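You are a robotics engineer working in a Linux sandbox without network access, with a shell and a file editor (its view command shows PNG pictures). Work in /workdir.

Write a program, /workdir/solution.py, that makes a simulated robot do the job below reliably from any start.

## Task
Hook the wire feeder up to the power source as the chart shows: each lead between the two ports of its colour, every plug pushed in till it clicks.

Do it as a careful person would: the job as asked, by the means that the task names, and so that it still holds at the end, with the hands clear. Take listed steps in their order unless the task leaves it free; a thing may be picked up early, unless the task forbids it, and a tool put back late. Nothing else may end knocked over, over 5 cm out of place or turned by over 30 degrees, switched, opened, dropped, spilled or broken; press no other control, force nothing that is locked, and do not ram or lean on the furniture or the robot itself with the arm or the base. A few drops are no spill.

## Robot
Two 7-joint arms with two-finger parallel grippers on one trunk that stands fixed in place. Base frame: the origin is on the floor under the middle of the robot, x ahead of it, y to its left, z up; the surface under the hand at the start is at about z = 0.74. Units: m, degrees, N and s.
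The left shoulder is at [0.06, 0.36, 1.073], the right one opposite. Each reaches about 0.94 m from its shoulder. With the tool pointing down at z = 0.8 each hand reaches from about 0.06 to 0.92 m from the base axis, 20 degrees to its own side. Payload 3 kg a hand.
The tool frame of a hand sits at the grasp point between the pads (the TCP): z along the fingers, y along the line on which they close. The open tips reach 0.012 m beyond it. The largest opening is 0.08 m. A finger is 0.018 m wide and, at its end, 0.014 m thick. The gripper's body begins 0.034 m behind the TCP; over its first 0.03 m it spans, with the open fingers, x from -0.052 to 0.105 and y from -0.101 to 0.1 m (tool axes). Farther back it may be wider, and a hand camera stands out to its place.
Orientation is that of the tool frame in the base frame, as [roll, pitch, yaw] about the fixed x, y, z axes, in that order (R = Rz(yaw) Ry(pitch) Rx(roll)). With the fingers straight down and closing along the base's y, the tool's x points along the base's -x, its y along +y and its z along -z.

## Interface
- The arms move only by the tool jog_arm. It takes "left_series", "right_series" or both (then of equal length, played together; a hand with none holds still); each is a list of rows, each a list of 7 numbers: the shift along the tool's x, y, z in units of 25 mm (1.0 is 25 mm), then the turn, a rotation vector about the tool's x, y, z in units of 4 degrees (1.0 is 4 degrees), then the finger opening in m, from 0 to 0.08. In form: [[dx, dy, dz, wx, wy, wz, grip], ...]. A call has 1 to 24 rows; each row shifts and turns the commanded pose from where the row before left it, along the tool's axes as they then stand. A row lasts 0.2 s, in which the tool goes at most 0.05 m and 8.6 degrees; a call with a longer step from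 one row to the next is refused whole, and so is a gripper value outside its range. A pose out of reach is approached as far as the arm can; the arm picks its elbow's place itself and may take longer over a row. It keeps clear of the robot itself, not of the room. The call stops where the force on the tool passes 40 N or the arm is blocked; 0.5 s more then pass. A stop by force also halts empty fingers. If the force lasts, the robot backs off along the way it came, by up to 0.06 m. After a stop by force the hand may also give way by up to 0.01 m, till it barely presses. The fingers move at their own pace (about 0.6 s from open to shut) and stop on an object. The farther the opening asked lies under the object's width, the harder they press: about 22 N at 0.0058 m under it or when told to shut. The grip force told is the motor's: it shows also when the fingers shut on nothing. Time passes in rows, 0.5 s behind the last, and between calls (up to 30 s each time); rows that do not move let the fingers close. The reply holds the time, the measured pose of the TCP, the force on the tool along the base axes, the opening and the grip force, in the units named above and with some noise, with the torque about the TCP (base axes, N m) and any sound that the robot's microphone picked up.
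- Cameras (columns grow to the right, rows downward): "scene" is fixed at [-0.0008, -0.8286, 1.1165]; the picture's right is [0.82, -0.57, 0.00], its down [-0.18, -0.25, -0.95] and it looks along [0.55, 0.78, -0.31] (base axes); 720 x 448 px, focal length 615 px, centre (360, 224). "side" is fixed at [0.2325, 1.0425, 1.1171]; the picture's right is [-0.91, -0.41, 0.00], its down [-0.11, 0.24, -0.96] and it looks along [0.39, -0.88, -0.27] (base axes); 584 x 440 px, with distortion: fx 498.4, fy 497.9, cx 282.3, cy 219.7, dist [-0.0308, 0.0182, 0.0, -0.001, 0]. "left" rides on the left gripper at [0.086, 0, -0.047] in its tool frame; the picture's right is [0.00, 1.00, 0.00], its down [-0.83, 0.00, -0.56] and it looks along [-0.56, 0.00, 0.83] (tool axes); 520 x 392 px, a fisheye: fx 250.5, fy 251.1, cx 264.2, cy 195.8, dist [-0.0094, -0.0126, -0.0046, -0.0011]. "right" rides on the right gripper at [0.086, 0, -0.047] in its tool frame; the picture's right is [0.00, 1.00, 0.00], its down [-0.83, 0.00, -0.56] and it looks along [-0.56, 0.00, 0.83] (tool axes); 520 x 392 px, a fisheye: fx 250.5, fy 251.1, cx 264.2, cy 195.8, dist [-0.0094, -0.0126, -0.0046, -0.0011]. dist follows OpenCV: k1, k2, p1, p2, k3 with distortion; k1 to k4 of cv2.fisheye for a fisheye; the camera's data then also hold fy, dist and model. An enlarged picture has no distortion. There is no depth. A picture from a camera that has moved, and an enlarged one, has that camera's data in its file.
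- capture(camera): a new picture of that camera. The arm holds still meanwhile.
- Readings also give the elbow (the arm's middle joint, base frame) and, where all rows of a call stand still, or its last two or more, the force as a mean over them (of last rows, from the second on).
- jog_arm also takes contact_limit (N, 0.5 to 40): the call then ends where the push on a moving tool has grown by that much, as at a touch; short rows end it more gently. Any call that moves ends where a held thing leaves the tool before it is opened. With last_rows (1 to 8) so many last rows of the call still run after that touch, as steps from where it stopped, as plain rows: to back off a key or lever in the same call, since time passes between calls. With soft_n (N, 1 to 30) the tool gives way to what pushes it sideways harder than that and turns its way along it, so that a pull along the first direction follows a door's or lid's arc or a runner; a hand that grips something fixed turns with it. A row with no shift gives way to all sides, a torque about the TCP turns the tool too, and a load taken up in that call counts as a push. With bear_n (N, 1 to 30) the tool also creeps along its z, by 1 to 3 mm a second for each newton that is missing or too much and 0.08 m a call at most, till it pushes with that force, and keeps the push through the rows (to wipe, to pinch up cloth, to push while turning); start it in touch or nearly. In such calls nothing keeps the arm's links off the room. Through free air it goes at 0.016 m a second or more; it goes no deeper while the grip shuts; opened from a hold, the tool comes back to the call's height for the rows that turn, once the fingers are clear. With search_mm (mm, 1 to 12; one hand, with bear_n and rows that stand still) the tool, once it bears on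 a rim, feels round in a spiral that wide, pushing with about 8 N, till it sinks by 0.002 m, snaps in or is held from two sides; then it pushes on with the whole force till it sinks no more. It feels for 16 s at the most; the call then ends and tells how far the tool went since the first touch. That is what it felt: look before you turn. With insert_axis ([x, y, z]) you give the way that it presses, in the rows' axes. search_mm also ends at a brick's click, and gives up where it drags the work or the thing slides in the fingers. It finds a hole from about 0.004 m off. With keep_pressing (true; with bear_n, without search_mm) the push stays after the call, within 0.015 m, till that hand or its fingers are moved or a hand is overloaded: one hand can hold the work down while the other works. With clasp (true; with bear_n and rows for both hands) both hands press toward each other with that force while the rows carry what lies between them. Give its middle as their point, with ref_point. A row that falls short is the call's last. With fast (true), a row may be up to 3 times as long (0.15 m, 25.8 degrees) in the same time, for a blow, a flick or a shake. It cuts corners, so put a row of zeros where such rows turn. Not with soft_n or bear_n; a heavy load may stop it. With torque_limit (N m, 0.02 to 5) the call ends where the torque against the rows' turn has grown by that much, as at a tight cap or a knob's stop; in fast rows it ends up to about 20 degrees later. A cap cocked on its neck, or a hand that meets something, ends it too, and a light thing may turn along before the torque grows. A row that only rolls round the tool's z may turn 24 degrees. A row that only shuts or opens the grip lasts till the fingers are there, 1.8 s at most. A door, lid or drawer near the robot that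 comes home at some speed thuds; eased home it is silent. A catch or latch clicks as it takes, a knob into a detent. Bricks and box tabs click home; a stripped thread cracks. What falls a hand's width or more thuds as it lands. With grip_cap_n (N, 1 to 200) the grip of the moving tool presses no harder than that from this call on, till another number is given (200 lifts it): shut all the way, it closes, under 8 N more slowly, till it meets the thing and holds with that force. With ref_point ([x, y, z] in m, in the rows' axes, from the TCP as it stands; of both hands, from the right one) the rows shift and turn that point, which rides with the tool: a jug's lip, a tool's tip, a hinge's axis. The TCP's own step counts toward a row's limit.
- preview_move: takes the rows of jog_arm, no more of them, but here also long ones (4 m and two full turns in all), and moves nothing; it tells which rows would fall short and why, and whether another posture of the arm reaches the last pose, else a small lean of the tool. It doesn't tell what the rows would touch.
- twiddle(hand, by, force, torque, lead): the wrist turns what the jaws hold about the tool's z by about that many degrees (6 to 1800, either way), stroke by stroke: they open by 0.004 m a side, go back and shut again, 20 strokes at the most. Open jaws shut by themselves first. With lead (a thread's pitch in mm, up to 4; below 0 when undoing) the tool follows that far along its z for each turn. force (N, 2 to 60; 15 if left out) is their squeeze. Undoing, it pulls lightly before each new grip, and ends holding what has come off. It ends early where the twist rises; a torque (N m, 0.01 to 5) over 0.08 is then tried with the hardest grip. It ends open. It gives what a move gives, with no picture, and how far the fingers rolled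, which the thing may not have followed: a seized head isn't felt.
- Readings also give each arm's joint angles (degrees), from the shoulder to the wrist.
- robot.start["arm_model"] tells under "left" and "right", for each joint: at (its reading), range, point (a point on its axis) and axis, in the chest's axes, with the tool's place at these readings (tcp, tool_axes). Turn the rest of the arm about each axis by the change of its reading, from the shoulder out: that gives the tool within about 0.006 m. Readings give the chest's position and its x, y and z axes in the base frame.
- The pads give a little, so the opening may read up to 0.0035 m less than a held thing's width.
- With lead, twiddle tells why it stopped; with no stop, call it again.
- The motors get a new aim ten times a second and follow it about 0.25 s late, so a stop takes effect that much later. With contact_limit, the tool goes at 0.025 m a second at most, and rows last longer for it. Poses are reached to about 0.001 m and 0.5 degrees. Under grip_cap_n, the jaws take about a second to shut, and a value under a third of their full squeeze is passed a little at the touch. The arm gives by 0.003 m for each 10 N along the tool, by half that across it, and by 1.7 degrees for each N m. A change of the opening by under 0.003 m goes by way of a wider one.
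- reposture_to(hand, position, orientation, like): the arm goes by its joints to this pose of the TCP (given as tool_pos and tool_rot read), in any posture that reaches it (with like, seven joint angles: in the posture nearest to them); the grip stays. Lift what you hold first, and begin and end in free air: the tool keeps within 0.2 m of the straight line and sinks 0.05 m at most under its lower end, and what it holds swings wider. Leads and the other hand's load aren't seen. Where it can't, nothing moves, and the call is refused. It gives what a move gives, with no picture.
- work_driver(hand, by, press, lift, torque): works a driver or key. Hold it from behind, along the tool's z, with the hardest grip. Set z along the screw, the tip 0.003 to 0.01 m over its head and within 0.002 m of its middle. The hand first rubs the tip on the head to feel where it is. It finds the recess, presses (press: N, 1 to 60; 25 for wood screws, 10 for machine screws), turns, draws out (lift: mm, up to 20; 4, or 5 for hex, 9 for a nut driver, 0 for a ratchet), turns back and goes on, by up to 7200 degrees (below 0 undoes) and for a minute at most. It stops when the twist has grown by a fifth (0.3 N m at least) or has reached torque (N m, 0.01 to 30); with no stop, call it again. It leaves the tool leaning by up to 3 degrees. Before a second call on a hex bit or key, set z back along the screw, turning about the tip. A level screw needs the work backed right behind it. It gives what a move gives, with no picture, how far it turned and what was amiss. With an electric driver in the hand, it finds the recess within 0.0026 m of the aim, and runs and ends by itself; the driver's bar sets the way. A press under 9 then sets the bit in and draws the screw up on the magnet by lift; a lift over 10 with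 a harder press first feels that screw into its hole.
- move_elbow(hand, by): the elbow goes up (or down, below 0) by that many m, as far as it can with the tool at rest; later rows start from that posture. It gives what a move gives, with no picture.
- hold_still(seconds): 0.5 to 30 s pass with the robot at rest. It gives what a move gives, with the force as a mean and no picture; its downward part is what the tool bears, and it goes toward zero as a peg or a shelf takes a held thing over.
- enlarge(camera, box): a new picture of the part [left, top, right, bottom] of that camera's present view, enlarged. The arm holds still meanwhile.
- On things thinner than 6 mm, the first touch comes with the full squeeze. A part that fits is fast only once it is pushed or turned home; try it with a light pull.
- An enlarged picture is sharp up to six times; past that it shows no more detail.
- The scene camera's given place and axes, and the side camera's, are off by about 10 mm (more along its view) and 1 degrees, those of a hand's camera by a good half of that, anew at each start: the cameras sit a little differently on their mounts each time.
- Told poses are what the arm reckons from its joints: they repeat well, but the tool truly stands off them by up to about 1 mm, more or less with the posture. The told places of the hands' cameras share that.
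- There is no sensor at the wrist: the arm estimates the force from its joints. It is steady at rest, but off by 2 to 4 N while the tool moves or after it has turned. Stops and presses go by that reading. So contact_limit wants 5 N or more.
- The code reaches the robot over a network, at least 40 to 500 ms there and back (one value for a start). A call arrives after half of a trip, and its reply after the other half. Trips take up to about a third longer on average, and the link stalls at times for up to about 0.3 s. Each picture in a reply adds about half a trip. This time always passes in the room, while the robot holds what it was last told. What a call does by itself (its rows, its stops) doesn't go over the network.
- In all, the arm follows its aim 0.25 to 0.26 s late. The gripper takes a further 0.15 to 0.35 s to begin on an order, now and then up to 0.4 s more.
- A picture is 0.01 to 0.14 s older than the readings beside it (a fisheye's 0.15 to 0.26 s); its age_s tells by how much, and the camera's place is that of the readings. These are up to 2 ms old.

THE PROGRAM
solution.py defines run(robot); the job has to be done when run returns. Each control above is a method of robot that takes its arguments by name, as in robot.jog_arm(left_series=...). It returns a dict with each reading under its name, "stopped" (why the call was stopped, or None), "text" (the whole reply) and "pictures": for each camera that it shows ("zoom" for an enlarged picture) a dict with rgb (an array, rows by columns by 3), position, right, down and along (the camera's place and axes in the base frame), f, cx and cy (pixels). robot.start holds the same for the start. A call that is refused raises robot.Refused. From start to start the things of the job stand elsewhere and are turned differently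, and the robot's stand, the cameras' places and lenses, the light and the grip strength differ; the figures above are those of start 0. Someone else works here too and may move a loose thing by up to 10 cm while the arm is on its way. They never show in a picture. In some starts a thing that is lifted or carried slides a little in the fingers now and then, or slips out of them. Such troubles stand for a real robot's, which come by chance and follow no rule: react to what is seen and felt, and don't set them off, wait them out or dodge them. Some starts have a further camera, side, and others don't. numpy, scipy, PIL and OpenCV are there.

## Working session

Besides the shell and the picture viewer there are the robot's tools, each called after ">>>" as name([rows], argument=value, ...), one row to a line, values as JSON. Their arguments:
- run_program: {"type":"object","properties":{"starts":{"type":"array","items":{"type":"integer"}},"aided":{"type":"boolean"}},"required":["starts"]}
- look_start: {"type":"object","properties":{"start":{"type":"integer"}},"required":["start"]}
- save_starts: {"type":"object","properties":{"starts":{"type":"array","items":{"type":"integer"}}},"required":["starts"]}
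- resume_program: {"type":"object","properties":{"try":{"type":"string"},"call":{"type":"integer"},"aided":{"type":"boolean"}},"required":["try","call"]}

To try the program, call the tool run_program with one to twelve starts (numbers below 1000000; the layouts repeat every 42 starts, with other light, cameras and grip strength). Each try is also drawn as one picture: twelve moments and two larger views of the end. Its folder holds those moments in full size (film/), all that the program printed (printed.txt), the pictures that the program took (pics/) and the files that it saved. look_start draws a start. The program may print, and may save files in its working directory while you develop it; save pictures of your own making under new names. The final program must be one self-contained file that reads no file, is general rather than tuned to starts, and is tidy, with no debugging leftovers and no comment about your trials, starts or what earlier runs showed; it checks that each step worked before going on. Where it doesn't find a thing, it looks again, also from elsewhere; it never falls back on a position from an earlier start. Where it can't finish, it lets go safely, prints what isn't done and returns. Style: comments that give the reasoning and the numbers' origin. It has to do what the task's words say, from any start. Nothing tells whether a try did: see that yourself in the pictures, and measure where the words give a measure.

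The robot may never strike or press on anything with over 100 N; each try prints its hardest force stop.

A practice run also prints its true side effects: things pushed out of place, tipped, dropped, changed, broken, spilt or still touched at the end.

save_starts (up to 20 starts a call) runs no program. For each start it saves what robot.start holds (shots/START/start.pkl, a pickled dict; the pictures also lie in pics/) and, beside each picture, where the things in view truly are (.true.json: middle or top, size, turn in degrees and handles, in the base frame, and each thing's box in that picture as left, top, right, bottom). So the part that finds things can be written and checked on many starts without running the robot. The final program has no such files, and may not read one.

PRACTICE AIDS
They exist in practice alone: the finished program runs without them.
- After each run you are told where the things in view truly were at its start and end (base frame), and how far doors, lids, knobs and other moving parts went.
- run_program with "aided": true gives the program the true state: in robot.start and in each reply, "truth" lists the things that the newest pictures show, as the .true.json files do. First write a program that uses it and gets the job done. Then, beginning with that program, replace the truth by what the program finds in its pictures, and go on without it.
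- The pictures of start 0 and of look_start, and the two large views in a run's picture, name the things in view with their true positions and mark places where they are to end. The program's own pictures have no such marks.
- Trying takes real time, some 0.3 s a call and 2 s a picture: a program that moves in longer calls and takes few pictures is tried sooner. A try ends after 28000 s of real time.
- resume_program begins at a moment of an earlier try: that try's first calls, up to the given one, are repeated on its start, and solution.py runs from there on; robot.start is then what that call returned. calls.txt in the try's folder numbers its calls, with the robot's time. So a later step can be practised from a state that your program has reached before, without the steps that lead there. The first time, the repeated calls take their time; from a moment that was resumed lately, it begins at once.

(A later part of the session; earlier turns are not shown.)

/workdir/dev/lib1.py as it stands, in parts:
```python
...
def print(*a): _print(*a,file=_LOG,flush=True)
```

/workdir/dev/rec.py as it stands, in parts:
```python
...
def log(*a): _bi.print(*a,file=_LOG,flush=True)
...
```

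View /tmp/m1.png

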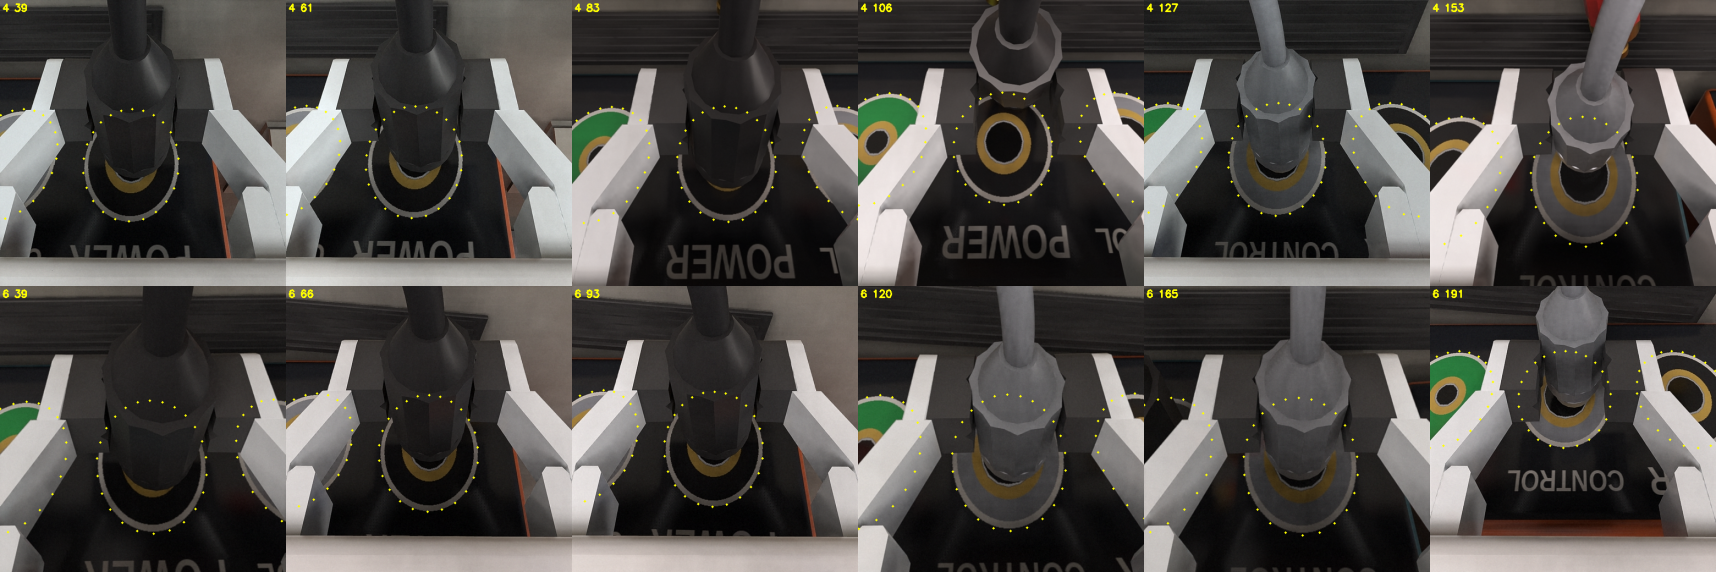

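```bash
cd /workdir; python - <<'E'
import re
for s in range(8):
    L=open(f'runs/008_start{s}/log.txt').read().split('\n'); out=[]
    for i,l in enumerate(L):
        if l.startswith('JOB'): job=' '.join(l.split()[1:5])
        if l.startswith('HELD'):
            held=l; v=[float(x) for x in re.findall(r'-?\d+\.\d*',l)[:3]]
            if max(map(abs,v))>2.5: print('   held',s,job,l)
        if l.startswith('INSERT'):
            t=[tuple(map(float,x.split('/'))) for x in l.split()[2:]]
            if 'True' in l: out.append('%s%s:%d'%(job.split()[1][:5],job.split()[2],max(f for d,f in t if d<t[-1][0]-1.5)))
            elif t[-1][0]>4: print('   jam',s,job,held,l)
        if 'pop' in l or 'left the tool' in l or 'thud' in l: print('   ev',s,job,l[:70],L[i-1][5:100])
    print(s,' '.join(out))
E
grep -B12 -m1 "pop" runs/008_start4/log.txt | cut -c1-130
```

```text
0 black0:14 grey0:11 grey1:10 black1:13 green0:12 green1:13 blue1:12
   held 1 292 blue 1 right HELD [ 0.4  2.9 -0.7] 0 1 38.7
   held 1 321 blue 0 right HELD [ 7.4 -0.4  1.8] 6 5 39.3
   ev 1 343 blue 0 right  ! 363 ['heard: thud'] 363 467.9 r [0.3948, -0.0241, 0.8696] [179.6, 4.8, -179.3] F [0.0, -2.5, 0.3] gap 0.0286 0.0
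1 black0:11 grey0:9 grey1:1 green1:11 blue1:11
2 black1:9 black0:9 grey0:11 grey1:11 red1:11 green1:11 blue0:14
   ev 3 162 red 0 left  ! 181 ['heard: thud'] 181 229.5 r [0.4799, -0.2119, 0.9593] [179.5, -25.4, -179.8] F [1.0, 0.2, -0.8] gap 0.0799 0.1
3 black0:13 black1:9 grey0:13 green1:11 blue1:12
   ev 4 92 black 1 right  ! 109 ['stopped in row 16 (right hand): the held thing left the tool; 109 152.5 r [0.5515, -0.1588, 0.7776] [179.5, 5.4, 179.9] F [-1.4, -1.6, 1.8] gap 0.0 26.3
   ev 4 186 red 1 right  ! 196 ['heard: pop'] 196 262.7 r [0.6316, -0.2527, 0.8537] [180.0, 4.8, -179.7] F [1.6, 9.1, -4.4] gap 0.0178 36.2
   ev 4 207 grey 0 left  ! 208 ['heard: pop, thud'] 208 280.6 r [0.3505, -0.5598, 1.0212] [-179.9, 0.2, 179.9] F [2.1, -0.3, 0.2] gap 0.0799 0.1
4 grey0:10 grey1:10
   jam 5 102 grey 1 right HELD [ 0.4  1.1 -0.1] 0 0 36.1 INSERT False 3.5/3 4.8/8 5.4/15 6.1/22
   held 5 126 grey 1 right HELD [ 1.  -0.6  3.2] -1 10 36.2
   ev 5 197 red 0 right  ! 217 ['heard: thud'] 217 274.5 r [0.5057, -0.2549, 0.9613] [-179.6, -25.5, 180.0] F [-1.7, 1.8, 0.5] gap 0.0799 0.0
   held 5 309 grey 1 right HELD [5.3 0.5 2.8] -14 44 36.3
   jam 5 309 grey 1 right HELD [5.3 0.5 2.8] -14 44 36.3 INSERT False -6.1/4 -5.7/2 -5.1/7 -4.2/2 -3.6/4 -0.7/8 -1.2/3 -0.7/2 3.2/2 5.3/1 7.9/3
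5 black0:10 black1:12 grey0:10 red1:11 green0:13 green1:9
   jam 6 53 black 0 left HELD [ 0.2 -0.2  0.8] 1 -1 22.5 INSERT False 4.6/2 5.8/5 8.3/6 11.0/7 11.3/14 12.4/20 14.2/24
   jam 6 80 black 0 left HELD [ 0.7 -0.1 -0.4] 0 0 22.6 INSERT False 4.6/2 6.4/5 8.2/6 11.7/7 12.1/13 12.9/20 14.0/25
   jam 6 285 black 0 left HELD [0.  0.3 0.8] 0 -3 22.5 INSERT False 2.3/0 3.9/5 4.0/12 4.5/21 5.2/24
   ev 6 397 black 1 right  ! 407 ['stopped in row 4 (right hand): the held thing left the tool;  407 654.7 r [0.7037, -0.2502, 0.839] [179.9, 4.6, 177.7] F [-1.8, 1.1, 0.6] gap 0.0 17.1
   ev 6 397 black 1 right  ! 409 ['heard: pop'] 409 656.9 r [0.7036, -0.251, 0.8382] [179.9, 4.5, 177.7] F [-1.1, 0.2, 0.5] gap 0.04 0.1
6 black1:11 grey1:10 red0:14 green0:11 green1:12
7 black0:11 black1:12 grey0:12 grey1:11 red1:9 blue1:12
   . 184 248.1 l [0.5323, 0.1254, 0.958] [179.8, -24.9, -180.0] F [0.4, 0.1, 1.0] gap 0.0795 0.1
   . 184 248.1 r [0.5335, -0.2554, 0.9594] [-179.9, -24.8, 179.9] F [-1.5, 0.8, -1.9] gap 0.0795 0.0
SURVEY 186 2 [('blue', array([0.64 , 0.395, 0.749]), 4), ('blue', array([0.648, 0.271, 0.749]), 4), ('black', array([0.577, 0.16 ,
JOB 186 red 1 right  [ 0.625 -0.103  0.75 ] 9 0 [ 0.6631 -0.258   0.7841]
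   . 187 251.8 l [0.3491, 0.5607, 1.0202] [179.9, -0.1, 179.9] F [0.5, 1.2, 1.2] gap 0.0795 0.0
   . 187 251.8 r [0.634, -0.0591, 0.8544] [180.0, -8.0, -171.2] F [-0.4, 0.5, -2.3] gap 0.0795 0.0
   . 189 253.5 l [0.3493, 0.5605, 1.0203] [179.8, -0.1, 179.9] F [0.2, 1.0, 0.6] gap 0.0795 0.0
   . 189 253.5 r [0.6338, -0.1382, 0.8544] [180.0, -8.0, -171.2] F [-0.7, 1.7, -2.2] gap 0.0795 0.1
   . 192 255.4 r [0.6174, -0.1043, 0.8045] [-179.9, 5.1, -170.9] F [-2.0, 1.9, -2.9] gap 0.0278 0.1
   . 193 258.0 r [0.6179, -0.1047, 0.7541] [-179.9, 5.0, -171.0] F [-0.4, -2.2, 0.0] gap 0.0278 0.1
   . 194 259.2 r [0.6179, -0.1046, 0.7543] [-179.9, 5.1, -171.0] F [-0.3, -2.3, -0.4] gap 0.0178 36.4
   . 196 262.7 r [0.6316, -0.2527, 0.8537] [180.0, 4.8, -179.7] F [1.6, 9.1, -4.4] gap 0.0178 36.2
 ! 196 ['heard: pop']
```

```bash
cd /workdir && ls -la . parts dev runs && cat parts/10_geom.py parts/15_plugs.py
```

```text
.:
total 60
drwxr-xr-x  9 agent agent  4096 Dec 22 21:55 .
drwxr-xr-x 22 root  root   4096 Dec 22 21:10 ..
drwxr-xr-x  2 agent agent  4096 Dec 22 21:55 __pycache__
drwxr-xr-x  2 agent agent  4096 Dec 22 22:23 dev
drwxr-xr-x  2 agent agent  4096 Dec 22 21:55 parts
drwxr-xr-x  2 agent agent  4096 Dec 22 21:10 pics
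drwxr-xr-x 18 agent agent  4096 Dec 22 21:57 runs
drwxr-xr-x 22 agent agent  4096 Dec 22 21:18 shots
-rw-r--r--  1 agent agent 23802 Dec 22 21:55 solution.py
drwxr-xr-x  3 agent agent  4096 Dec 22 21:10 start0

dev:
total 48
drwxr-xr-x 2 agent agent 4096 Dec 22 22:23 .
drwxr-xr-x 9 agent agent 4096 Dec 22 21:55 ..
-rw-r--r-- 1 agent agent 8025 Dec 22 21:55 aided.py
-rw-r--r-- 1 agent agent 1045 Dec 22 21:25 cam0.py
-rw-r--r-- 1 agent agent 1892 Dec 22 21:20 lib0.py
-rw-r--r-- 1 agent agent 2522 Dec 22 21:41 lib1.py
-rw-r--r-- 1 agent agent  782 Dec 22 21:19 mont.py
-rw-r--r-- 1 agent agent  888 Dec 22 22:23 off.py
-rw-r--r-- 1 agent agent 2195 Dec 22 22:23 rec.py
-rw-r--r-- 1 agent agent  203 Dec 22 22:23 short.sh
-rw-r--r-- 1 agent agent 1001 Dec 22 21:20 truth.py

parts:
total 28
drwxr-xr-x 2 agent agent 4096 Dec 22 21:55 .
drwxr-xr-x 9 agent agent 4096 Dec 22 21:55 ..
-rw-r--r-- 1 agent agent 3161 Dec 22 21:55 10_geom.py
-rw-r--r-- 1 agent agent 1218 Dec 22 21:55 15_plugs.py
-rw-r--r-- 1 agent agent 5490 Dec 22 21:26 20_ports.py
-rw-r--r-- 1 agent agent 3713 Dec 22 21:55 50_arms.py

runs:
total 72
drwxr-xr-x 18 agent agent 4096 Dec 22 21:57 .
drwxr-xr-x  9 agent agent 4096 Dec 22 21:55 ..
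drwxr-xr-x  4 agent agent 4096 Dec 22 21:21 002_start0
drwxr-xr-x  4 agent agent 4096 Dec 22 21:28 003_start0
drwxr-xr-x  4 agent agent 4096 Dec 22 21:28 003_start1
drwxr-xr-x  4 agent agent 4096 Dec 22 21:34 004_start0
drwxr-xr-x  4 agent agent 4096 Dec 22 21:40 005_start0
drwxr-xr-x  4 agent agent 4096 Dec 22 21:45 006_start0
drwxr-xr-x  4 agent agent 4096 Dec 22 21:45 006_start1
drwxr-xr-x  4 agent agent 4096 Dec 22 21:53 007_start0
drwxr-xr-x  4 agent agent 4096 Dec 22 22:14 008_start0
drwxr-xr-x  4 agent agent 4096 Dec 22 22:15 008_start1
drwxr-xr-x  4 agent agent 4096 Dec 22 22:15 008_start2
drwxr-xr-x  4 agent agent 4096 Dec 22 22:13 008_start3
drwxr-xr-x  4 agent agent 4096 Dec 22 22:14 008_start4
drwxr-xr-x  4 agent agent 4096 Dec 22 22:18 008_start5
drwxr-xr-x  4 agent agent 4096 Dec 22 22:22 008_start6
drwxr-xr-x  4 agent agent 4096 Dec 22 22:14 008_start7
from collections import namedtuple

import cv2
import numpy as np
from scipy import ndimage
from scipy.optimize import least_squares, linear_sum_assignment
from scipy.spatial.transform import Rotation

HANDS = ("left", "right")
OTHER = {"left": "right", "right": "left"}
SIDE = {"left": 1.0, "right": -1.0}
UP = np.array([0.0, 0.0, 1.0])
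COLOURS = ("black", "grey", "green", "blue", "red")

BENCH_Z = 0.74        # as specified; the calibration refines it
PORT_HEIGHT = 0.045   # bore axis over the bench
PORT_PITCH = 0.049
RING_RADIUS = 0.0190  # outer edge of the white outline round each port


def heading(yaw):
    """Level unit vector at this yaw (degrees)."""
    return np.array([np.cos(np.radians(yaw)), np.sin(np.radians(yaw)), 0.0])


def yaw_of(vector):
    return float(np.degrees(np.arctan2(vector[1], vector[0])))


def wrap(angle):
    return (angle + 180.0) % 360.0 - 180.0


def unit(vector):
    return vector / (np.linalg.norm(vector, axis=-1, keepdims=True) + 1e-12)


def hand_axes(yaw=0.0, lean=0.0, roll=0.0):
    """Tool axes with the fingers down, the camera trailing and the tips leant forward."""
    turn = Rotation.from_euler("ZYX", [yaw, -lean, roll], degrees=True).as_matrix()
    return turn @ np.diag([-1.0, 1.0, -1.0])


class View:
    """A hand camera's picture. `mount` is the calibrated error of the camera's told pose:
    a shift and a rotation vector, both in the camera's own axes."""

    def __init__(self, picture, mount):
        self.picture = picture
        self.rgb = np.ascontiguousarray(picture["rgb"])
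        told = np.array([picture["right"], picture["down"], picture["along"]], float)
        self.position = np.asarray(picture["position"], float) + mount[:3] @ told
        self.axes = Rotation.from_rotvec(mount[3:6]).as_matrix().T @ told
        self.focal = np.array([picture["f"], picture.get("fy", picture["f"])], float)
        self.centre = np.array([picture["cx"], picture["cy"]], float) - 0.5
        self.model = picture.get("model")
        self.dist = picture.get("dist")

    def project(self, points):
        x, y, z = np.moveaxis((points - self.position) @ self.axes.T, -1, 0)
        if self.model == "fisheye":
            r = np.hypot(x, y) + 1e-12
            t = np.minimum(np.arctan2(r, z), 1.35)
            k, t2 = self.dist, t * t
            scale = t * (1 + t2 * (k[0] + t2 * (k[1] + t2 * (k[2] + t2 * k[3])))) / r
        else:
            scale = 1.0 / np.maximum(z, 1e-4)
        return np.stack([x * scale, y * scale], -1) * self.focal + self.centre

    def sample(self, image, points):
        """Values of `image` (same size as the picture) at these points; 0 outside it."""
        pixels = self.project(points).astype(np.float32)
        return sample_pixels(image, pixels)


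def sample_pixels(image, pixels):
    flat = pixels.reshape(-1, 2).astype(np.float32)
    padded = np.zeros((-(-len(flat) // 512) * 512, 2), np.float32)  # remap wants a 2-D map
    padded[:len(flat)] = flat
    values = cv2.remap(image, padded.reshape(-1, 512, 2), None, cv2.INTER_LINEAR)
    return values.reshape(len(padded), -1)[:len(flat)].reshape(pixels.shape[:-1] + image.shape[2:])


# A plug, measured in calibrated pictures. Stations run along its axis from its middle toward
# the tip: a cone from `rear` to `neck`, the barrel on to `collar`, a metal collar on to
# `shoulder` (which meets the panel when the plug is home), then the pin on to `tip`.
Shape = namedtuple("Shape", "rear neck collar shoulder tip radius pin_radius lead_radius")
SHAPES = {colour: Shape(*np.array(millimetres) / 1000) for colour, millimetres in {
    "black": (-37, -25, 19, 19, 37, 12.2, 6.5, 4.3),
    "grey": (-31, -19, 12, 19, 31, 10.7, 8.0, 3.0),
    "green": (-32, -20, 9, 16, 32, 8.7, 3.5, 3.7),
    "blue": (-33, -21, 10, 17, 33, 9.2, 4.3, 4.0),
    "red": (-33, -21, 10, 17, 33, 9.2, 4.3, 4.0)}.items()}
LEAD_LENGTH = 0.45  # between the two plugs


class Plug:
    """A plug's middle and the unit vector toward its tip."""

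    def __init__(self, colour, centre, axis):
        self.colour, self.shape = colour, SHAPES[colour]
        self.centre, self.axis = np.array(centre, float), unit(np.array(axis, float))
        self.yaw = yaw_of(self.axis)
        self.pitch = float(np.degrees(np.arcsin(self.axis[2])))

    def at(self, station):
        return self.centre + np.multiply.outer(station, self.axis)
```

```bash
cd /workdir && cat parts/20_ports.py parts/50_arms.py
```

```text
# ---------------------------------------------------------------- ports and calibration

def port_centres(panel):
    """The five bores of a panel (x, y, z of the middle one, yaw of the way in)."""
    return panel[:3] + np.arange(-2, 3)[:, None] * PORT_PITCH * heading(panel[3] + 90)


def log_grey(view):
    return np.log(view.rgb.astype(np.float32).mean(2) + 8)


def find_panels(view):
    """Rough (score, panel) pairs: rows of five bright outlines on dark with a dark bore."""
    step = 0.002
    xs, ys = np.arange(0.35, 1.0, step), np.arange(-0.7, 0.7, step)
    grid = np.stack(np.broadcast_arrays(xs[:, None], ys[None, :], BENCH_Z + PORT_HEIGHT), -1)
    image = log_grey(view)
    bore = view.sample(image, grid)
    score = np.zeros(grid.shape[:2], np.float32)
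    angles = np.linspace(0, 2 * np.pi, 12, endpoint=False)
    for angle in angles:
        out = np.array([0, np.cos(angle), np.sin(angle)])
        ring = view.sample(image, grid + out * (RING_RADIUS - 0.0012))
        beyond = view.sample(image, grid + out * (RING_RADIUS + 0.0035))
        score += np.tanh((ring - np.maximum(beyond, bore - 0.2)) / 0.3) * (beyond > 0) / len(angles)
    score = ndimage.maximum_filter(score, 3)
    best, best_yaw = np.full(score.shape, -1.0), np.zeros(score.shape)
    for yaw in range(-24, 25):
        shifts = np.rint(port_centres(np.array([0, 0, 0, yaw]))[:, :2] / step).astype(int)
        row = np.array([np.roll(score, tuple(-s), (0, 1)) for s in shifts])
        row = (row.mean(0) + row.min(0)) / 2
        best_yaw[row > best] = yaw
        best = np.maximum(best, row)
    found = []
    for _ in range(2):
        i, j = np.unravel_index(best.argmax(), best.shape)
        found.append((best[i, j], np.append(grid[i, j], best_yaw[i, j])))
        best[:, np.abs(ys - ys[j]) < 0.24] = -1  # the machines are 0.264 m wide
    return found


def measure_ring(view, image, centre, yaw, slack):
    """Pixel of the middle of the port outline within `slack` of `centre`, or None.
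    It works in the panel's plane, where the outline is a circle."""
    plane = np.array([heading(yaw + 90), UP])
    step = 0.0005
    half, reach = 46, int(slack / step)
    span = np.arange(-half - reach, half + reach + 1) * step
    flat = np.stack(np.meshgrid(span, span), -1)
    patch = view.sample(image, centre + flat @ plane)
    radius = np.linalg.norm(flat, axis=-1)[reach:-reach, reach:-reach] - RING_RADIUS
    edge = -radius * np.exp(-(radius / 0.0016) ** 2) / (radius + RING_RADIUS + 1e-4)
    match = cv2.matchTemplate(patch, edge.astype(np.float32), cv2.TM_CCORR)
    centre = centre + (np.array(cv2.minMaxLoc(match)[3]) - reach) * step @ plane
    # Harmonics 0 and 2 of the edge's radius take up errors of scale and slant; 1 is the offset.
    angles = np.linspace(0, 2 * np.pi, 72, endpoint=False)
    basis = np.stack([np.ones(72), np.cos(angles), np.sin(angles),
                      np.cos(2 * angles), np.sin(2 * angles)], 1)
    radii = RING_RADIUS + np.linspace(-0.003, 0.003, 61)
    for _ in range(2):
        spokes = view.sample(image, centre + radii[None, :, None] * (basis[:, 1:3] @ plane)[:, None])
        fall = -ndimage.gaussian_filter1d(spokes, 4, axis=1, order=1, mode="nearest")
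        at = radii[fall.argmax(1)]
        strong = (np.ptp(spokes, axis=1) > 0.3) & (fall.max(1) > 0.01) & (spokes.min(1) > 2)
        good = strong
        for limit in (0.0015, 0.0008, 0.0005, 0.0005):
            if good.sum() < 50:
                return None
            fit = np.linalg.lstsq(basis[good], at[good], rcond=None)[0]
            good = strong & (np.abs(basis @ fit - at) < limit)
        centre = centre + fit[1:3] @ plane
    return view.project(centre) if good.sum() >= 62 else None


def adjust(shots, panels, mounts):
    """Fit both panels and both camera mounts to the outlines in `shots` (hand, picture).
    Returns the panels, the mounts and the sightings (hand, picture, panel, port, pixel)."""
    def unpack(x):
        return ([np.array([*x[3 * m:3 * m + 2], x[6], x[3 * m + 2]]) for m in (0, 1)],
                {"left": x[7:13], "right": x[13:19]})

    def misfit(x):
        panels, mounts = unpack(x)
        centres = np.array([port_centres(panel) for panel in panels])
        pixels = {id(picture): View(picture, mounts[hand]).project(centres) for hand, picture in shots}
        errors = [(pixels[id(picture)][m, k] - pixel) / 0.4 for _, picture, m, k, pixel in seen]
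        # The mounts are specified to be off by some 6 mm and 0.6 degrees.
        return np.concatenate(errors + [mounts[hand] / np.repeat([0.006, 0.011], 3) for hand in HANDS])

    for slack in (0.018, 0.008):
        seen = []
        for hand, picture in shots:
            view = View(picture, mounts[hand])
            image = log_grey(view)
            for m, panel in enumerate(panels):
                for k, centre in enumerate(port_centres(panel)):
                    pixel = measure_ring(view, image, centre, panel[3], slack)
                    if pixel is not None:
                        seen.append((hand, picture, m, k, pixel))
        x = np.concatenate([panels[0][[0, 1, 3]], panels[1][[0, 1, 3]], panels[0][2:3],
                            mounts["left"], mounts["right"]])
        panels, mounts = unpack(least_squares(misfit, x, loss="soft_l1", x_scale="jac").x)
    seen = [s for s in seen if np.linalg.norm(
        View(s[1], mounts[s[0]]).project(port_centres(panels[s[2]])[s[3]]) - s[4]) < 2]
    return panels, mounts, seen


# ---------------------------------------------------------------- arms

def pose_at(position, yaw=0.0, lean=0.0, roll=0.0):
    return np.array([*position, yaw, lean, roll], float)


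class Arms:
    """Moves the hands through poses (x, y, z, yaw, lean, roll). jog_arm's rows are relative
    to the commanded pose, so that is tracked here as `aim`."""

    def __init__(self, robot):
        self.robot = robot
        self.reading = robot.start
        self.aim = {hand: np.zeros(6) for hand in HANDS}
        self.aim = {hand: self.measured(hand) for hand in HANDS}
        self.opening = {hand: float(np.clip(self.gap(hand), 0, 0.08)) for hand in HANDS}

    def measured(self, hand):
        axes = Rotation.from_euler("xyz", self.reading[hand + "_tool_rot"], degrees=True).as_matrix()
        yaw, pitch, roll = Rotation.from_matrix(axes @ hand_axes()).as_euler("ZYX", degrees=True)
        yaw = self.aim[hand][3] + wrap(yaw - self.aim[hand][3])
        return pose_at(self.reading[hand + "_tool_pos"], yaw, -pitch, roll)

    def gap(self, hand):
        return self.reading[hand + "_finger_gap"]

    def force(self, hand):
        return np.array(self.reading[hand + "_contact_force"], float)

    def heard(self):
        return str(self.reading.get("heard") or "")

    def row(self, hand, start, end):
        axes = hand_axes(*start[3:])
        turn = Rotation.from_matrix(axes.T @ hand_axes(*end[3:])).as_rotvec(degrees=True)
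        return [*((end[:3] - start[:3]) @ axes / 0.025).tolist(), *(turn / 4).tolist(), self.opening[hand]]

    def reaches(self, hand, *poses):
        """Whether the arm can go through these poses from where it is."""
        path = self.divide(hand, poses, 0.3, 45)
        rows = [self.row(hand, a, b) for a, b in zip(path, path[1:])]
        return "fall short" not in self.robot.preview_move(**{hand + "_series": rows})["text"]

    def divide(self, hand, poses, step, turn):
        path = [self.aim[hand]]
        for pose in poses:
            change = pose - path[-1]
            count = max(1, np.linalg.norm(change[:3]) / step, np.abs(change[3:]).sum() / turn)
            path += list(np.linspace(path[-1], pose, int(np.ceil(count - 1e-6)) + 1)[1:])
        return path

    def move_hands(self, goals, step=0.045, settle=0, **options):
        """Take each hand in `goals` through its list of poses. True unless a call was stopped."""
        paths = {hand: self.divide(hand, poses, step, 8) for hand, poses in goals.items()}
        count = max(map(len, paths.values())) + settle
        paths = {hand: path + path[-1:] * (count - len(path)) for hand, path in paths.items()}
        for first in range(0, count - 1, 24):
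            parts = {hand: path[first:first + 25] for hand, path in paths.items()}
            series = {hand + "_series": [self.row(hand, a, b) for a, b in zip(part, part[1:])]
                      for hand, part in parts.items()}
            self.reading = self.robot.jog_arm(**series, **options)
            for hand, part in parts.items():
                self.aim[hand] = part[-1]
            if self.reading["stopped"]:
                for hand in parts:  # a stop resets the commanded pose to the measured one
                    self.aim[hand] = self.measured(hand)
                return False
        return True

    def move(self, hand, *poses, **options):
        return self.move_hands({hand: poses}, **options)

    def shift(self, hand, vector, **options):
        return self.move(hand, self.aim[hand] + pose_at(vector), **options)

    def grip(self, hand, opening):
        self.opening[hand] = float(opening)
        self.reading = self.robot.jog_arm(**{hand + "_series": [[0, 0, 0, 0, 0, 0, float(opening)]]})
```

```bash
cd /workdir && cat dev/rec.py dev/aided.py dev/off.py dev/mont.py dev/short.sh
```

```text
import pickle as _pk, builtins as _bi
np.set_printoptions(precision=4,suppress=True,linewidth=200)
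_LOG=open('log.txt','w'); _REC=open('rec.pkl','wb')
def log(*a): _bi.print(*a,file=_LOG,flush=True)
def note(kind,**d): _pk.dump(dict(d,kind=kind),_REC); _REC.flush()
class Rec:
    def __init__(s,robot):
        s._r=robot; s.start=robot.start; s.Refused=robot.Refused; s.n=0; s.last=robot.start; s.truth=robot.start.get('truth'); s.tag=''
    def __getattr__(s,name):
        def call(**kw):
            r=getattr(s._r,name)(**kw); s.n+=1
            if name in('capture','enlarge'):
                import sys
                f=sys._getframe(1); tag=[]
                while f and len(tag)<4: tag.append(f.f_code.co_name); f=f.f_back
                p=dict(list(r['pictures'].values())[0]); p['png']=cv2.imencode('.png',p.pop('rgb'))[1]; s.truth=r.get('truth')
                note('pic',n=s.n,hand=kw['camera'],pic=p,truth=s.truth,tag=s.tag,stack=tag,reading={k:v for k,v in s.last.items() if k.endswith(('pos','rot','gap'))})
            elif name=='jog_arm':
                s.last=r
                for h in HANDS:
                    if h+'_series' in kw: log('   .',s.n,r['clock'],h[0],r[h+'_tool_pos'],r[h+'_tool_rot'],'F',r[h+'_contact_force'],'gap',r[h+'_finger_gap'],r[h+'_grip_force'])
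                ex=[l for l in r['text'].split('\n') if not l.startswith(('left_','right_','chest','clock','stops so','left joints','right joints'))]
                if ex: log(' !',s.n,ex)
            elif name=='preview_move' and 'short' in r['text']: log(' ?',s.n,r['text'])
            return r
        return call
def true_plugs(truth):
    out=[]
    for t in truth or []:
        if t['name'].endswith(' plug'):
            col=t['name'].split()[0]; c=np.array(t['centre']); a=heading(t['yaw']+90)*np.sin(np.radians(t['tilt']))-UP*np.cos(np.radians(t['tilt']))
            lead=[u for u in truth if u['name'].startswith(col) and 'corners' in u]
            if lead:
                K=np.array(lead[0]['corners']); e=SHAPES[col].tip
                if np.linalg.norm(K-(c+a*e),axis=1).min()<np.linalg.norm(K-(c-a*e),axis=1).min(): a=-a
            out.append(Plug(col,c,a))
    return out

def lead_curve(a,b):
    t=np.linspace(0,1,40)[:,None]; p,q=a.at(a.shape.rear),b.at(b.shape.rear)
    for k in np.arange(0.02,0.4,0.01):
        c=(1-t)**3*p+3*t*(1-t)**2*(p-k*a.axis)+3*t*t*(1-t)*(q-k*b.axis)+t**3*q
        if np.linalg.norm(np.diff(c,axis=0),axis=1).sum()>=LEAD_LENGTH: break
    return c
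def run(robot):
    robot=Rec(robot); A=Arms(robot); Z=np.zeros(6)
    A.opening={h:0.08 for h in HANDS}
    A.move_hands({h:[pose_at([0.40,SIDE[h]*0.22-0.05,1.0],0,10)] for h in HANDS},settle=3)
    shots=[(h,robot.capture(camera=h)['pictures'][h]) for h in HANDS]
    found=sorted([f for h,p in shots for f in find_panels(View(p,Z))],key=lambda f:-f[0]); log(found)
    a=found[0][1]; c=next(p for s,p in found if abs(p[1]-a[1])>0.2)
    panels=sorted([a,c],key=lambda p:-p[1])
    park={h:pose_at([0.35,SIDE[h]*0.56,1.02]) for h in HANDS}
    for h,panel in zip(HANDS,panels):
        for yaw,lean,roll,back,up in [(0,-12,0,0.12,0.14),(30,12,25,0.14,0.11),(0,30,0,0.14,0.11),(-30,12,-25,0.14,0.11),(0,12,0,0.08,0.06)]:
            p=panel[:3]-back*heading(panel[3]+yaw)+up*UP
            A.move_hands({h:[pose_at(p,panel[3]+yaw,lean,roll)],OTHER[h]:[park[OTHER[h]]]},settle=3)
            shots.append((h,robot.capture(camera=h)['pictures'][h]))
    note('rough',panels=panels)
    panels,mounts,seen=adjust(shots,panels,{h:Z for h in HANDS}); log('CAL',panels,mounts,len(seen)); note('cal',panels=panels,mounts=mounts)
    order=[['red','blue','green','grey','black'],['blue','red','green','black','grey']]
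    home={(c,m):Plug(c,port_centres(panels[m])[order[m].index(c)]-heading(panels[m][3])*SHAPES[c].shoulder,heading(panels[m][3])) for c in COLOURS for m in (0,1)}
    mid=(panels[0][:3]+panels[1][:3])/2; bench=mid[2]-PORT_HEIGHT
    span=lambda h,p: np.hypot(p[0]-0.06,p[1]-SIDE[h]*0.36)
    tries={}
    for it in range(17):
        A.opening={h:0.08 for h in HANDS}
        A.move_hands({h:[pose_at([mid[0]-0.15,mid[1]+SIDE[h]*0.19,bench+0.22],0,-25)] for h in HANDS},settle=2)
        robot.tag='survey'; P=[]
        for h in HANDS:
            robot.capture(camera=h)
            P+=[p for p in true_plugs(robot.truth) if all(np.linalg.norm(p.centre-q.centre)>0.005 for q in P)]
        done={k for k,q in home.items() if any(p.colour==q.colour and np.linalg.norm(p.centre-q.centre)<0.006 for p in P)}
        loose=[p for p in P if not any(np.linalg.norm(p.centre-home[k].centre)<0.006 for k in done)]
        log('SURVEY',robot.n,len(done),[(p.colour,p.centre,round(p.yaw)) for p in loose])
        jobs=[]
        for rank,c in enumerate(['black','grey','red','green','blue']):
            ps=sorted([p for p in loose if p.colour==c],key=lambda p:-p.centre[1]); ms=[m for m in (0,1) if (c,m) not in done]
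            if len(ps)!=len(ms): continue
            for i,(p,m) in enumerate(zip(ps,ms)):
                cost=rank+3*(tries.get((c,m),0)//2)
                if len(ps)==2:
                    d=(home[c,m].centre-ps[1-i].centre); cost+=abs(np.linalg.norm(d)-0.28)+0.4*(d[1]*(1-2*m)<0.05)
                jobs.append((cost,p,m))
        if not jobs: break
        _,p,m=min(jobs,key=lambda j:j[0]); goal=home[p.colour,m]
        h=min(HANDS,key=lambda h:max(span(h,p.centre),span(h,goal.centre))); o=OTHER[h]; relay=max(span(h,p.centre),span(h,goal.centre))>0.795
        if relay:
            h=min(HANDS,key=lambda h:span(h,p.centre)); o=OTHER[h]
            obst=np.vstack([lead_curve(*[q for q in P if q.colour==c]) for c in COLOURS if c!=p.colour and sum(q.colour==c for q in P)==2]+[q.at(np.linspace(-.03,.03,5)) for q in P if q is not p])
            G=[np.array([mid[0]-x,mid[1]+y,bench+p.shape.radius]) for x in np.arange(0.12,0.30,0.01) for y in np.arange(-0.15,0.15,0.01)]
            G=[g for g in G if max(span(k,g) for k in HANDS)<0.74]
            goal=Plug(p.colour,max(G,key=lambda g:min(0.06,np.linalg.norm((obst-g)[:,:2],axis=1).min())-0.05*np.linalg.norm(g-goal.centre)),heading(45*(1-2*m)))
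        else: tries[p.colour,m]=tries.get((p.colour,m),0)+1
        log('JOB',robot.n,p.colour,m,h,'relay' if relay else '',p.centre,round(p.yaw),round(p.pitch),goal.centre)
        robot.tag='look'
        for s in (1,-1):
            pos=p.centre+0.03*heading(p.yaw)+s*0.04*heading(p.yaw+90); pos[2]=bench+0.115; pos[0]=min(pos[0],mid[0]-0.05)
            A.move_hands({h:[pose_at(pos,np.clip(p.yaw,-100,100),-8)],o:[park[o]]},settle=2)
            r=A.measured(h); ax=hand_axes(*r[3:]); st=robot.start['pictures'][h]; R0=Rotation.from_euler('xyz',robot.start[h+'_tool_rot'],degrees=True).as_matrix(); T=ax@R0.T
            v=View(dict(st,position=r[:3]+T@(st['position']-robot.start[h+'_tool_pos']),**{k:T@st[k] for k in('right','down','along')}),mounts[h])
            u=np.clip(v.project(p.centre),[110,110],[410,282]); robot.enlarge(camera=h,box=[int(x) for x in (*(u-110),*(u+110))])
        c=[q for q in true_plugs(robot.truth) if q.colour==p.colour and np.linalg.norm(q.centre-p.centre)<0.04]
        if not c: log('GONE'); continue
        p=Plug(p.colour,c[0].centre,c[0].axis*np.sign(c[0].axis@p.axis))
        g=p.at(-0.008); g[2]=max(g[2]+0.002,bench+0.0148); G=pose_at(g,p.yaw,5+p.pitch); up=pose_at(UP)
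        if not A.reaches(h,G+0.06*up,G): log('NOREACH'); continue
        A.opening[h]=2*p.shape.radius+0.010
        A.move(h,G+0.09*up,G+0.05*up,settle=1)
        if not A.move(h,G,step=0.005,contact_limit=8): log('BLOCKED',A.aim[h]-G); A.shift(h,0.001*UP)
        A.grip(h,0); G=A.measured(h); ax=hand_axes(*G[3:]); rel=(p.centre-G[:3])@ax
        if abs(A.gap(h)-2*p.shape.radius)>0.002:
            log('BADGRIP',A.gap(h)); A.grip(h,0.035); A.move(h,G+0.1*up); continue
        robot.tag='held0'; robot.enlarge(camera=h,box=[180,242,350,392])
        T=pose_at(goal.centre-hand_axes(goal.yaw,5)@rel,goal.yaw,5); back=pose_at(goal.axis)*(0 if relay else p.shape.tip-p.shape.shoulder)
        w1=G.copy(); w1[2]=bench+0.105; w2=w1.copy(); w2[0]=min(w2[0],mid[0]-0.07); w3=T-back-(0 if relay else 0.008*pose_at(goal.axis)); w3[2]=w1[2]
        A.move(h,w1,w2,w3,step=0.025,settle=1)
        robot.tag='held1'; robot.enlarge(camera=h,box=[180,242,350,392])
        r=A.measured(h); c=[q for q in true_plugs(robot.truth) if q.colour==p.colour and np.linalg.norm(q.centre-r[:3])<0.04]
        if A.gap(h)<0.012 or not c: log('DROPPED',A.gap(h)); A.grip(h,0.04); continue
        log('HELD',(((c[0].centre-r[:3])@hand_axes(*r[3:])-rel)*1000).round(1),round(wrap(c[0].yaw-r[3])),round(c[0].pitch),A.reading[h+'_grip_force'])
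        if relay:
            A.move(h,T+0.02*up,step=0.02); A.move(h,T+0.001*up,step=0.005,contact_limit=8)
        else:
            T=pose_at(goal.centre-(c[0].at(p.shape.tip)-goal.axis*p.shape.tip-r[:3]),goal.yaw,5) if np.linalg.norm((c[0].centre-r[:3])@hand_axes(*r[3:])-rel)>0.002 or abs(c[0].pitch)>2 else T
            A.move(h,T-back-0.008*pose_at(goal.axis),T-back-0.003*pose_at(goal.axis),step=0.015,settle=1)
            robot.tag='held2'; robot.enlarge(camera=h,box=[180,242,350,392])
            f0=A.force(h); snap=False; tr=[]
            for d in np.arange(0.0035,0.034,0.003):
                A.move(h,T-back+d*pose_at(goal.axis)); f=(f0-A.force(h))@goal.axis; dep=(A.measured(h)-T+back)[:3]@goal.axis; tr.append((round(dep*1000,1),round(f)))
                snap|='snap' in A.heard()
                if (snap and f>14) or f>22 or (dep<0.003 and f>11): break
            log('INSERT',snap,' '.join('%.1f/%d'%t for t in tr))
            A.move(h,T-back+dep*pose_at(goal.axis))
            if not snap:
                A.move(h,T-back-0.01*pose_at(goal.axis),w3,w3-0.08*pose_at(goal.axis),w3-0.08*pose_at(goal.axis)-0.075*up,step=0.015)
        A.grip(h,2*p.shape.radius+0.010)
        w=A.aim[h].copy(); w[2]=bench+0.13; A.move(h,w,step=0.025)
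    log('END',len(done)); print('done',len(done))
    robot.tag='final'
    A.move_hands({h:[pose_at(pn[:3]-0.03*heading(pn[3])+0.11*UP,pn[3],-5)] for h,pn in zip(HANDS,panels)},settle=3)
    for h in HANDS: robot.capture(camera=h); robot.enlarge(camera=h,box=[90,20,440,220])
import glob,pickle,sys,time,os
for _f in sorted(glob.glob('/workdir/parts/*.py')): exec(compile(open(_f).read(),_f,'exec'))
_s=open('/workdir/dev/rec.py').read(); exec(_s[_s.index('def true_plugs'):])
from mont import mont
np.set_printoptions(precision=3,suppress=True,linewidth=180)
def records(run):
    out=[]
    with open(f'/workdir/runs/{run}/rec.pkl','rb') as f:
        while True:
            try: out.append(pickle.load(f))
            except Exception: return out
def pic(r):
    p=dict(r['pic']); p['rgb']=cv2.imdecode(p.pop('png'),1); return p
def cal(R):
    c=[r for r in R if r['kind']=='cal'][-1]; return c['panels'],c['mounts']
def ortho(v,mid,res=0.002,x=(0.06,-0.40),y=(0.55,-0.55),z=0.75):
    xs=np.arange(x[0],x[1],-res)+mid[0]; ys=np.arange(y[0],y[1],-res)+mid[1]
    return v.sample(v.rgb,np.stack(np.broadcast_arrays(xs[:,None],ys[None],z),-1))[:,:,::-1].copy()
import sys, cv2, numpy as np
def mont(ims, cols, out, scale=1.0, labels=None):
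    ims=[cv2.imread(i) if isinstance(i,str) else i for i in ims]
    h=max(i.shape[0] for i in ims); w=max(i.shape[1] for i in ims)
    rows=(len(ims)+cols-1)//cols
    M=np.zeros((rows*h,cols*w,3),np.uint8)
    for k,i in enumerate(ims):
        y,x=k//cols*h,k%cols*w
        M[y:y+i.shape[0],x:x+i.shape[1]]=i
        if labels: cv2.putText(M,str(labels[k]),(x+4,y+20),0,0.6,(0,255,255),2)
    if scale!=1: M=cv2.resize(M,None,fx=scale,fy=scale,interpolation=cv2.INTER_AREA if scale<1 else cv2.INTER_CUBIC)
    cv2.imwrite(out,M)
if __name__=='__main__':
    mont(sys.argv[4:],int(sys.argv[2]),sys.argv[1],float(sys.argv[3]),[('/'.join(a.split('/')[-3:])).replace('/pics','') for a in sys.argv[4:]])
grep -E '^(JOB|HELD|INSERT|BLOCKED|BADGRIP|DROPPED|GONE)' $1/log.txt | sed -E 's/\[ +/[/g; s/ +/ /g; s/(\.[0-9]{3})[0-9]/\1/g; s/ \[[^]]*\]$//' | tr '\n' ' ' | sed 's/JOB/\n/g' | cut -c1-${2:-200}; echo
```

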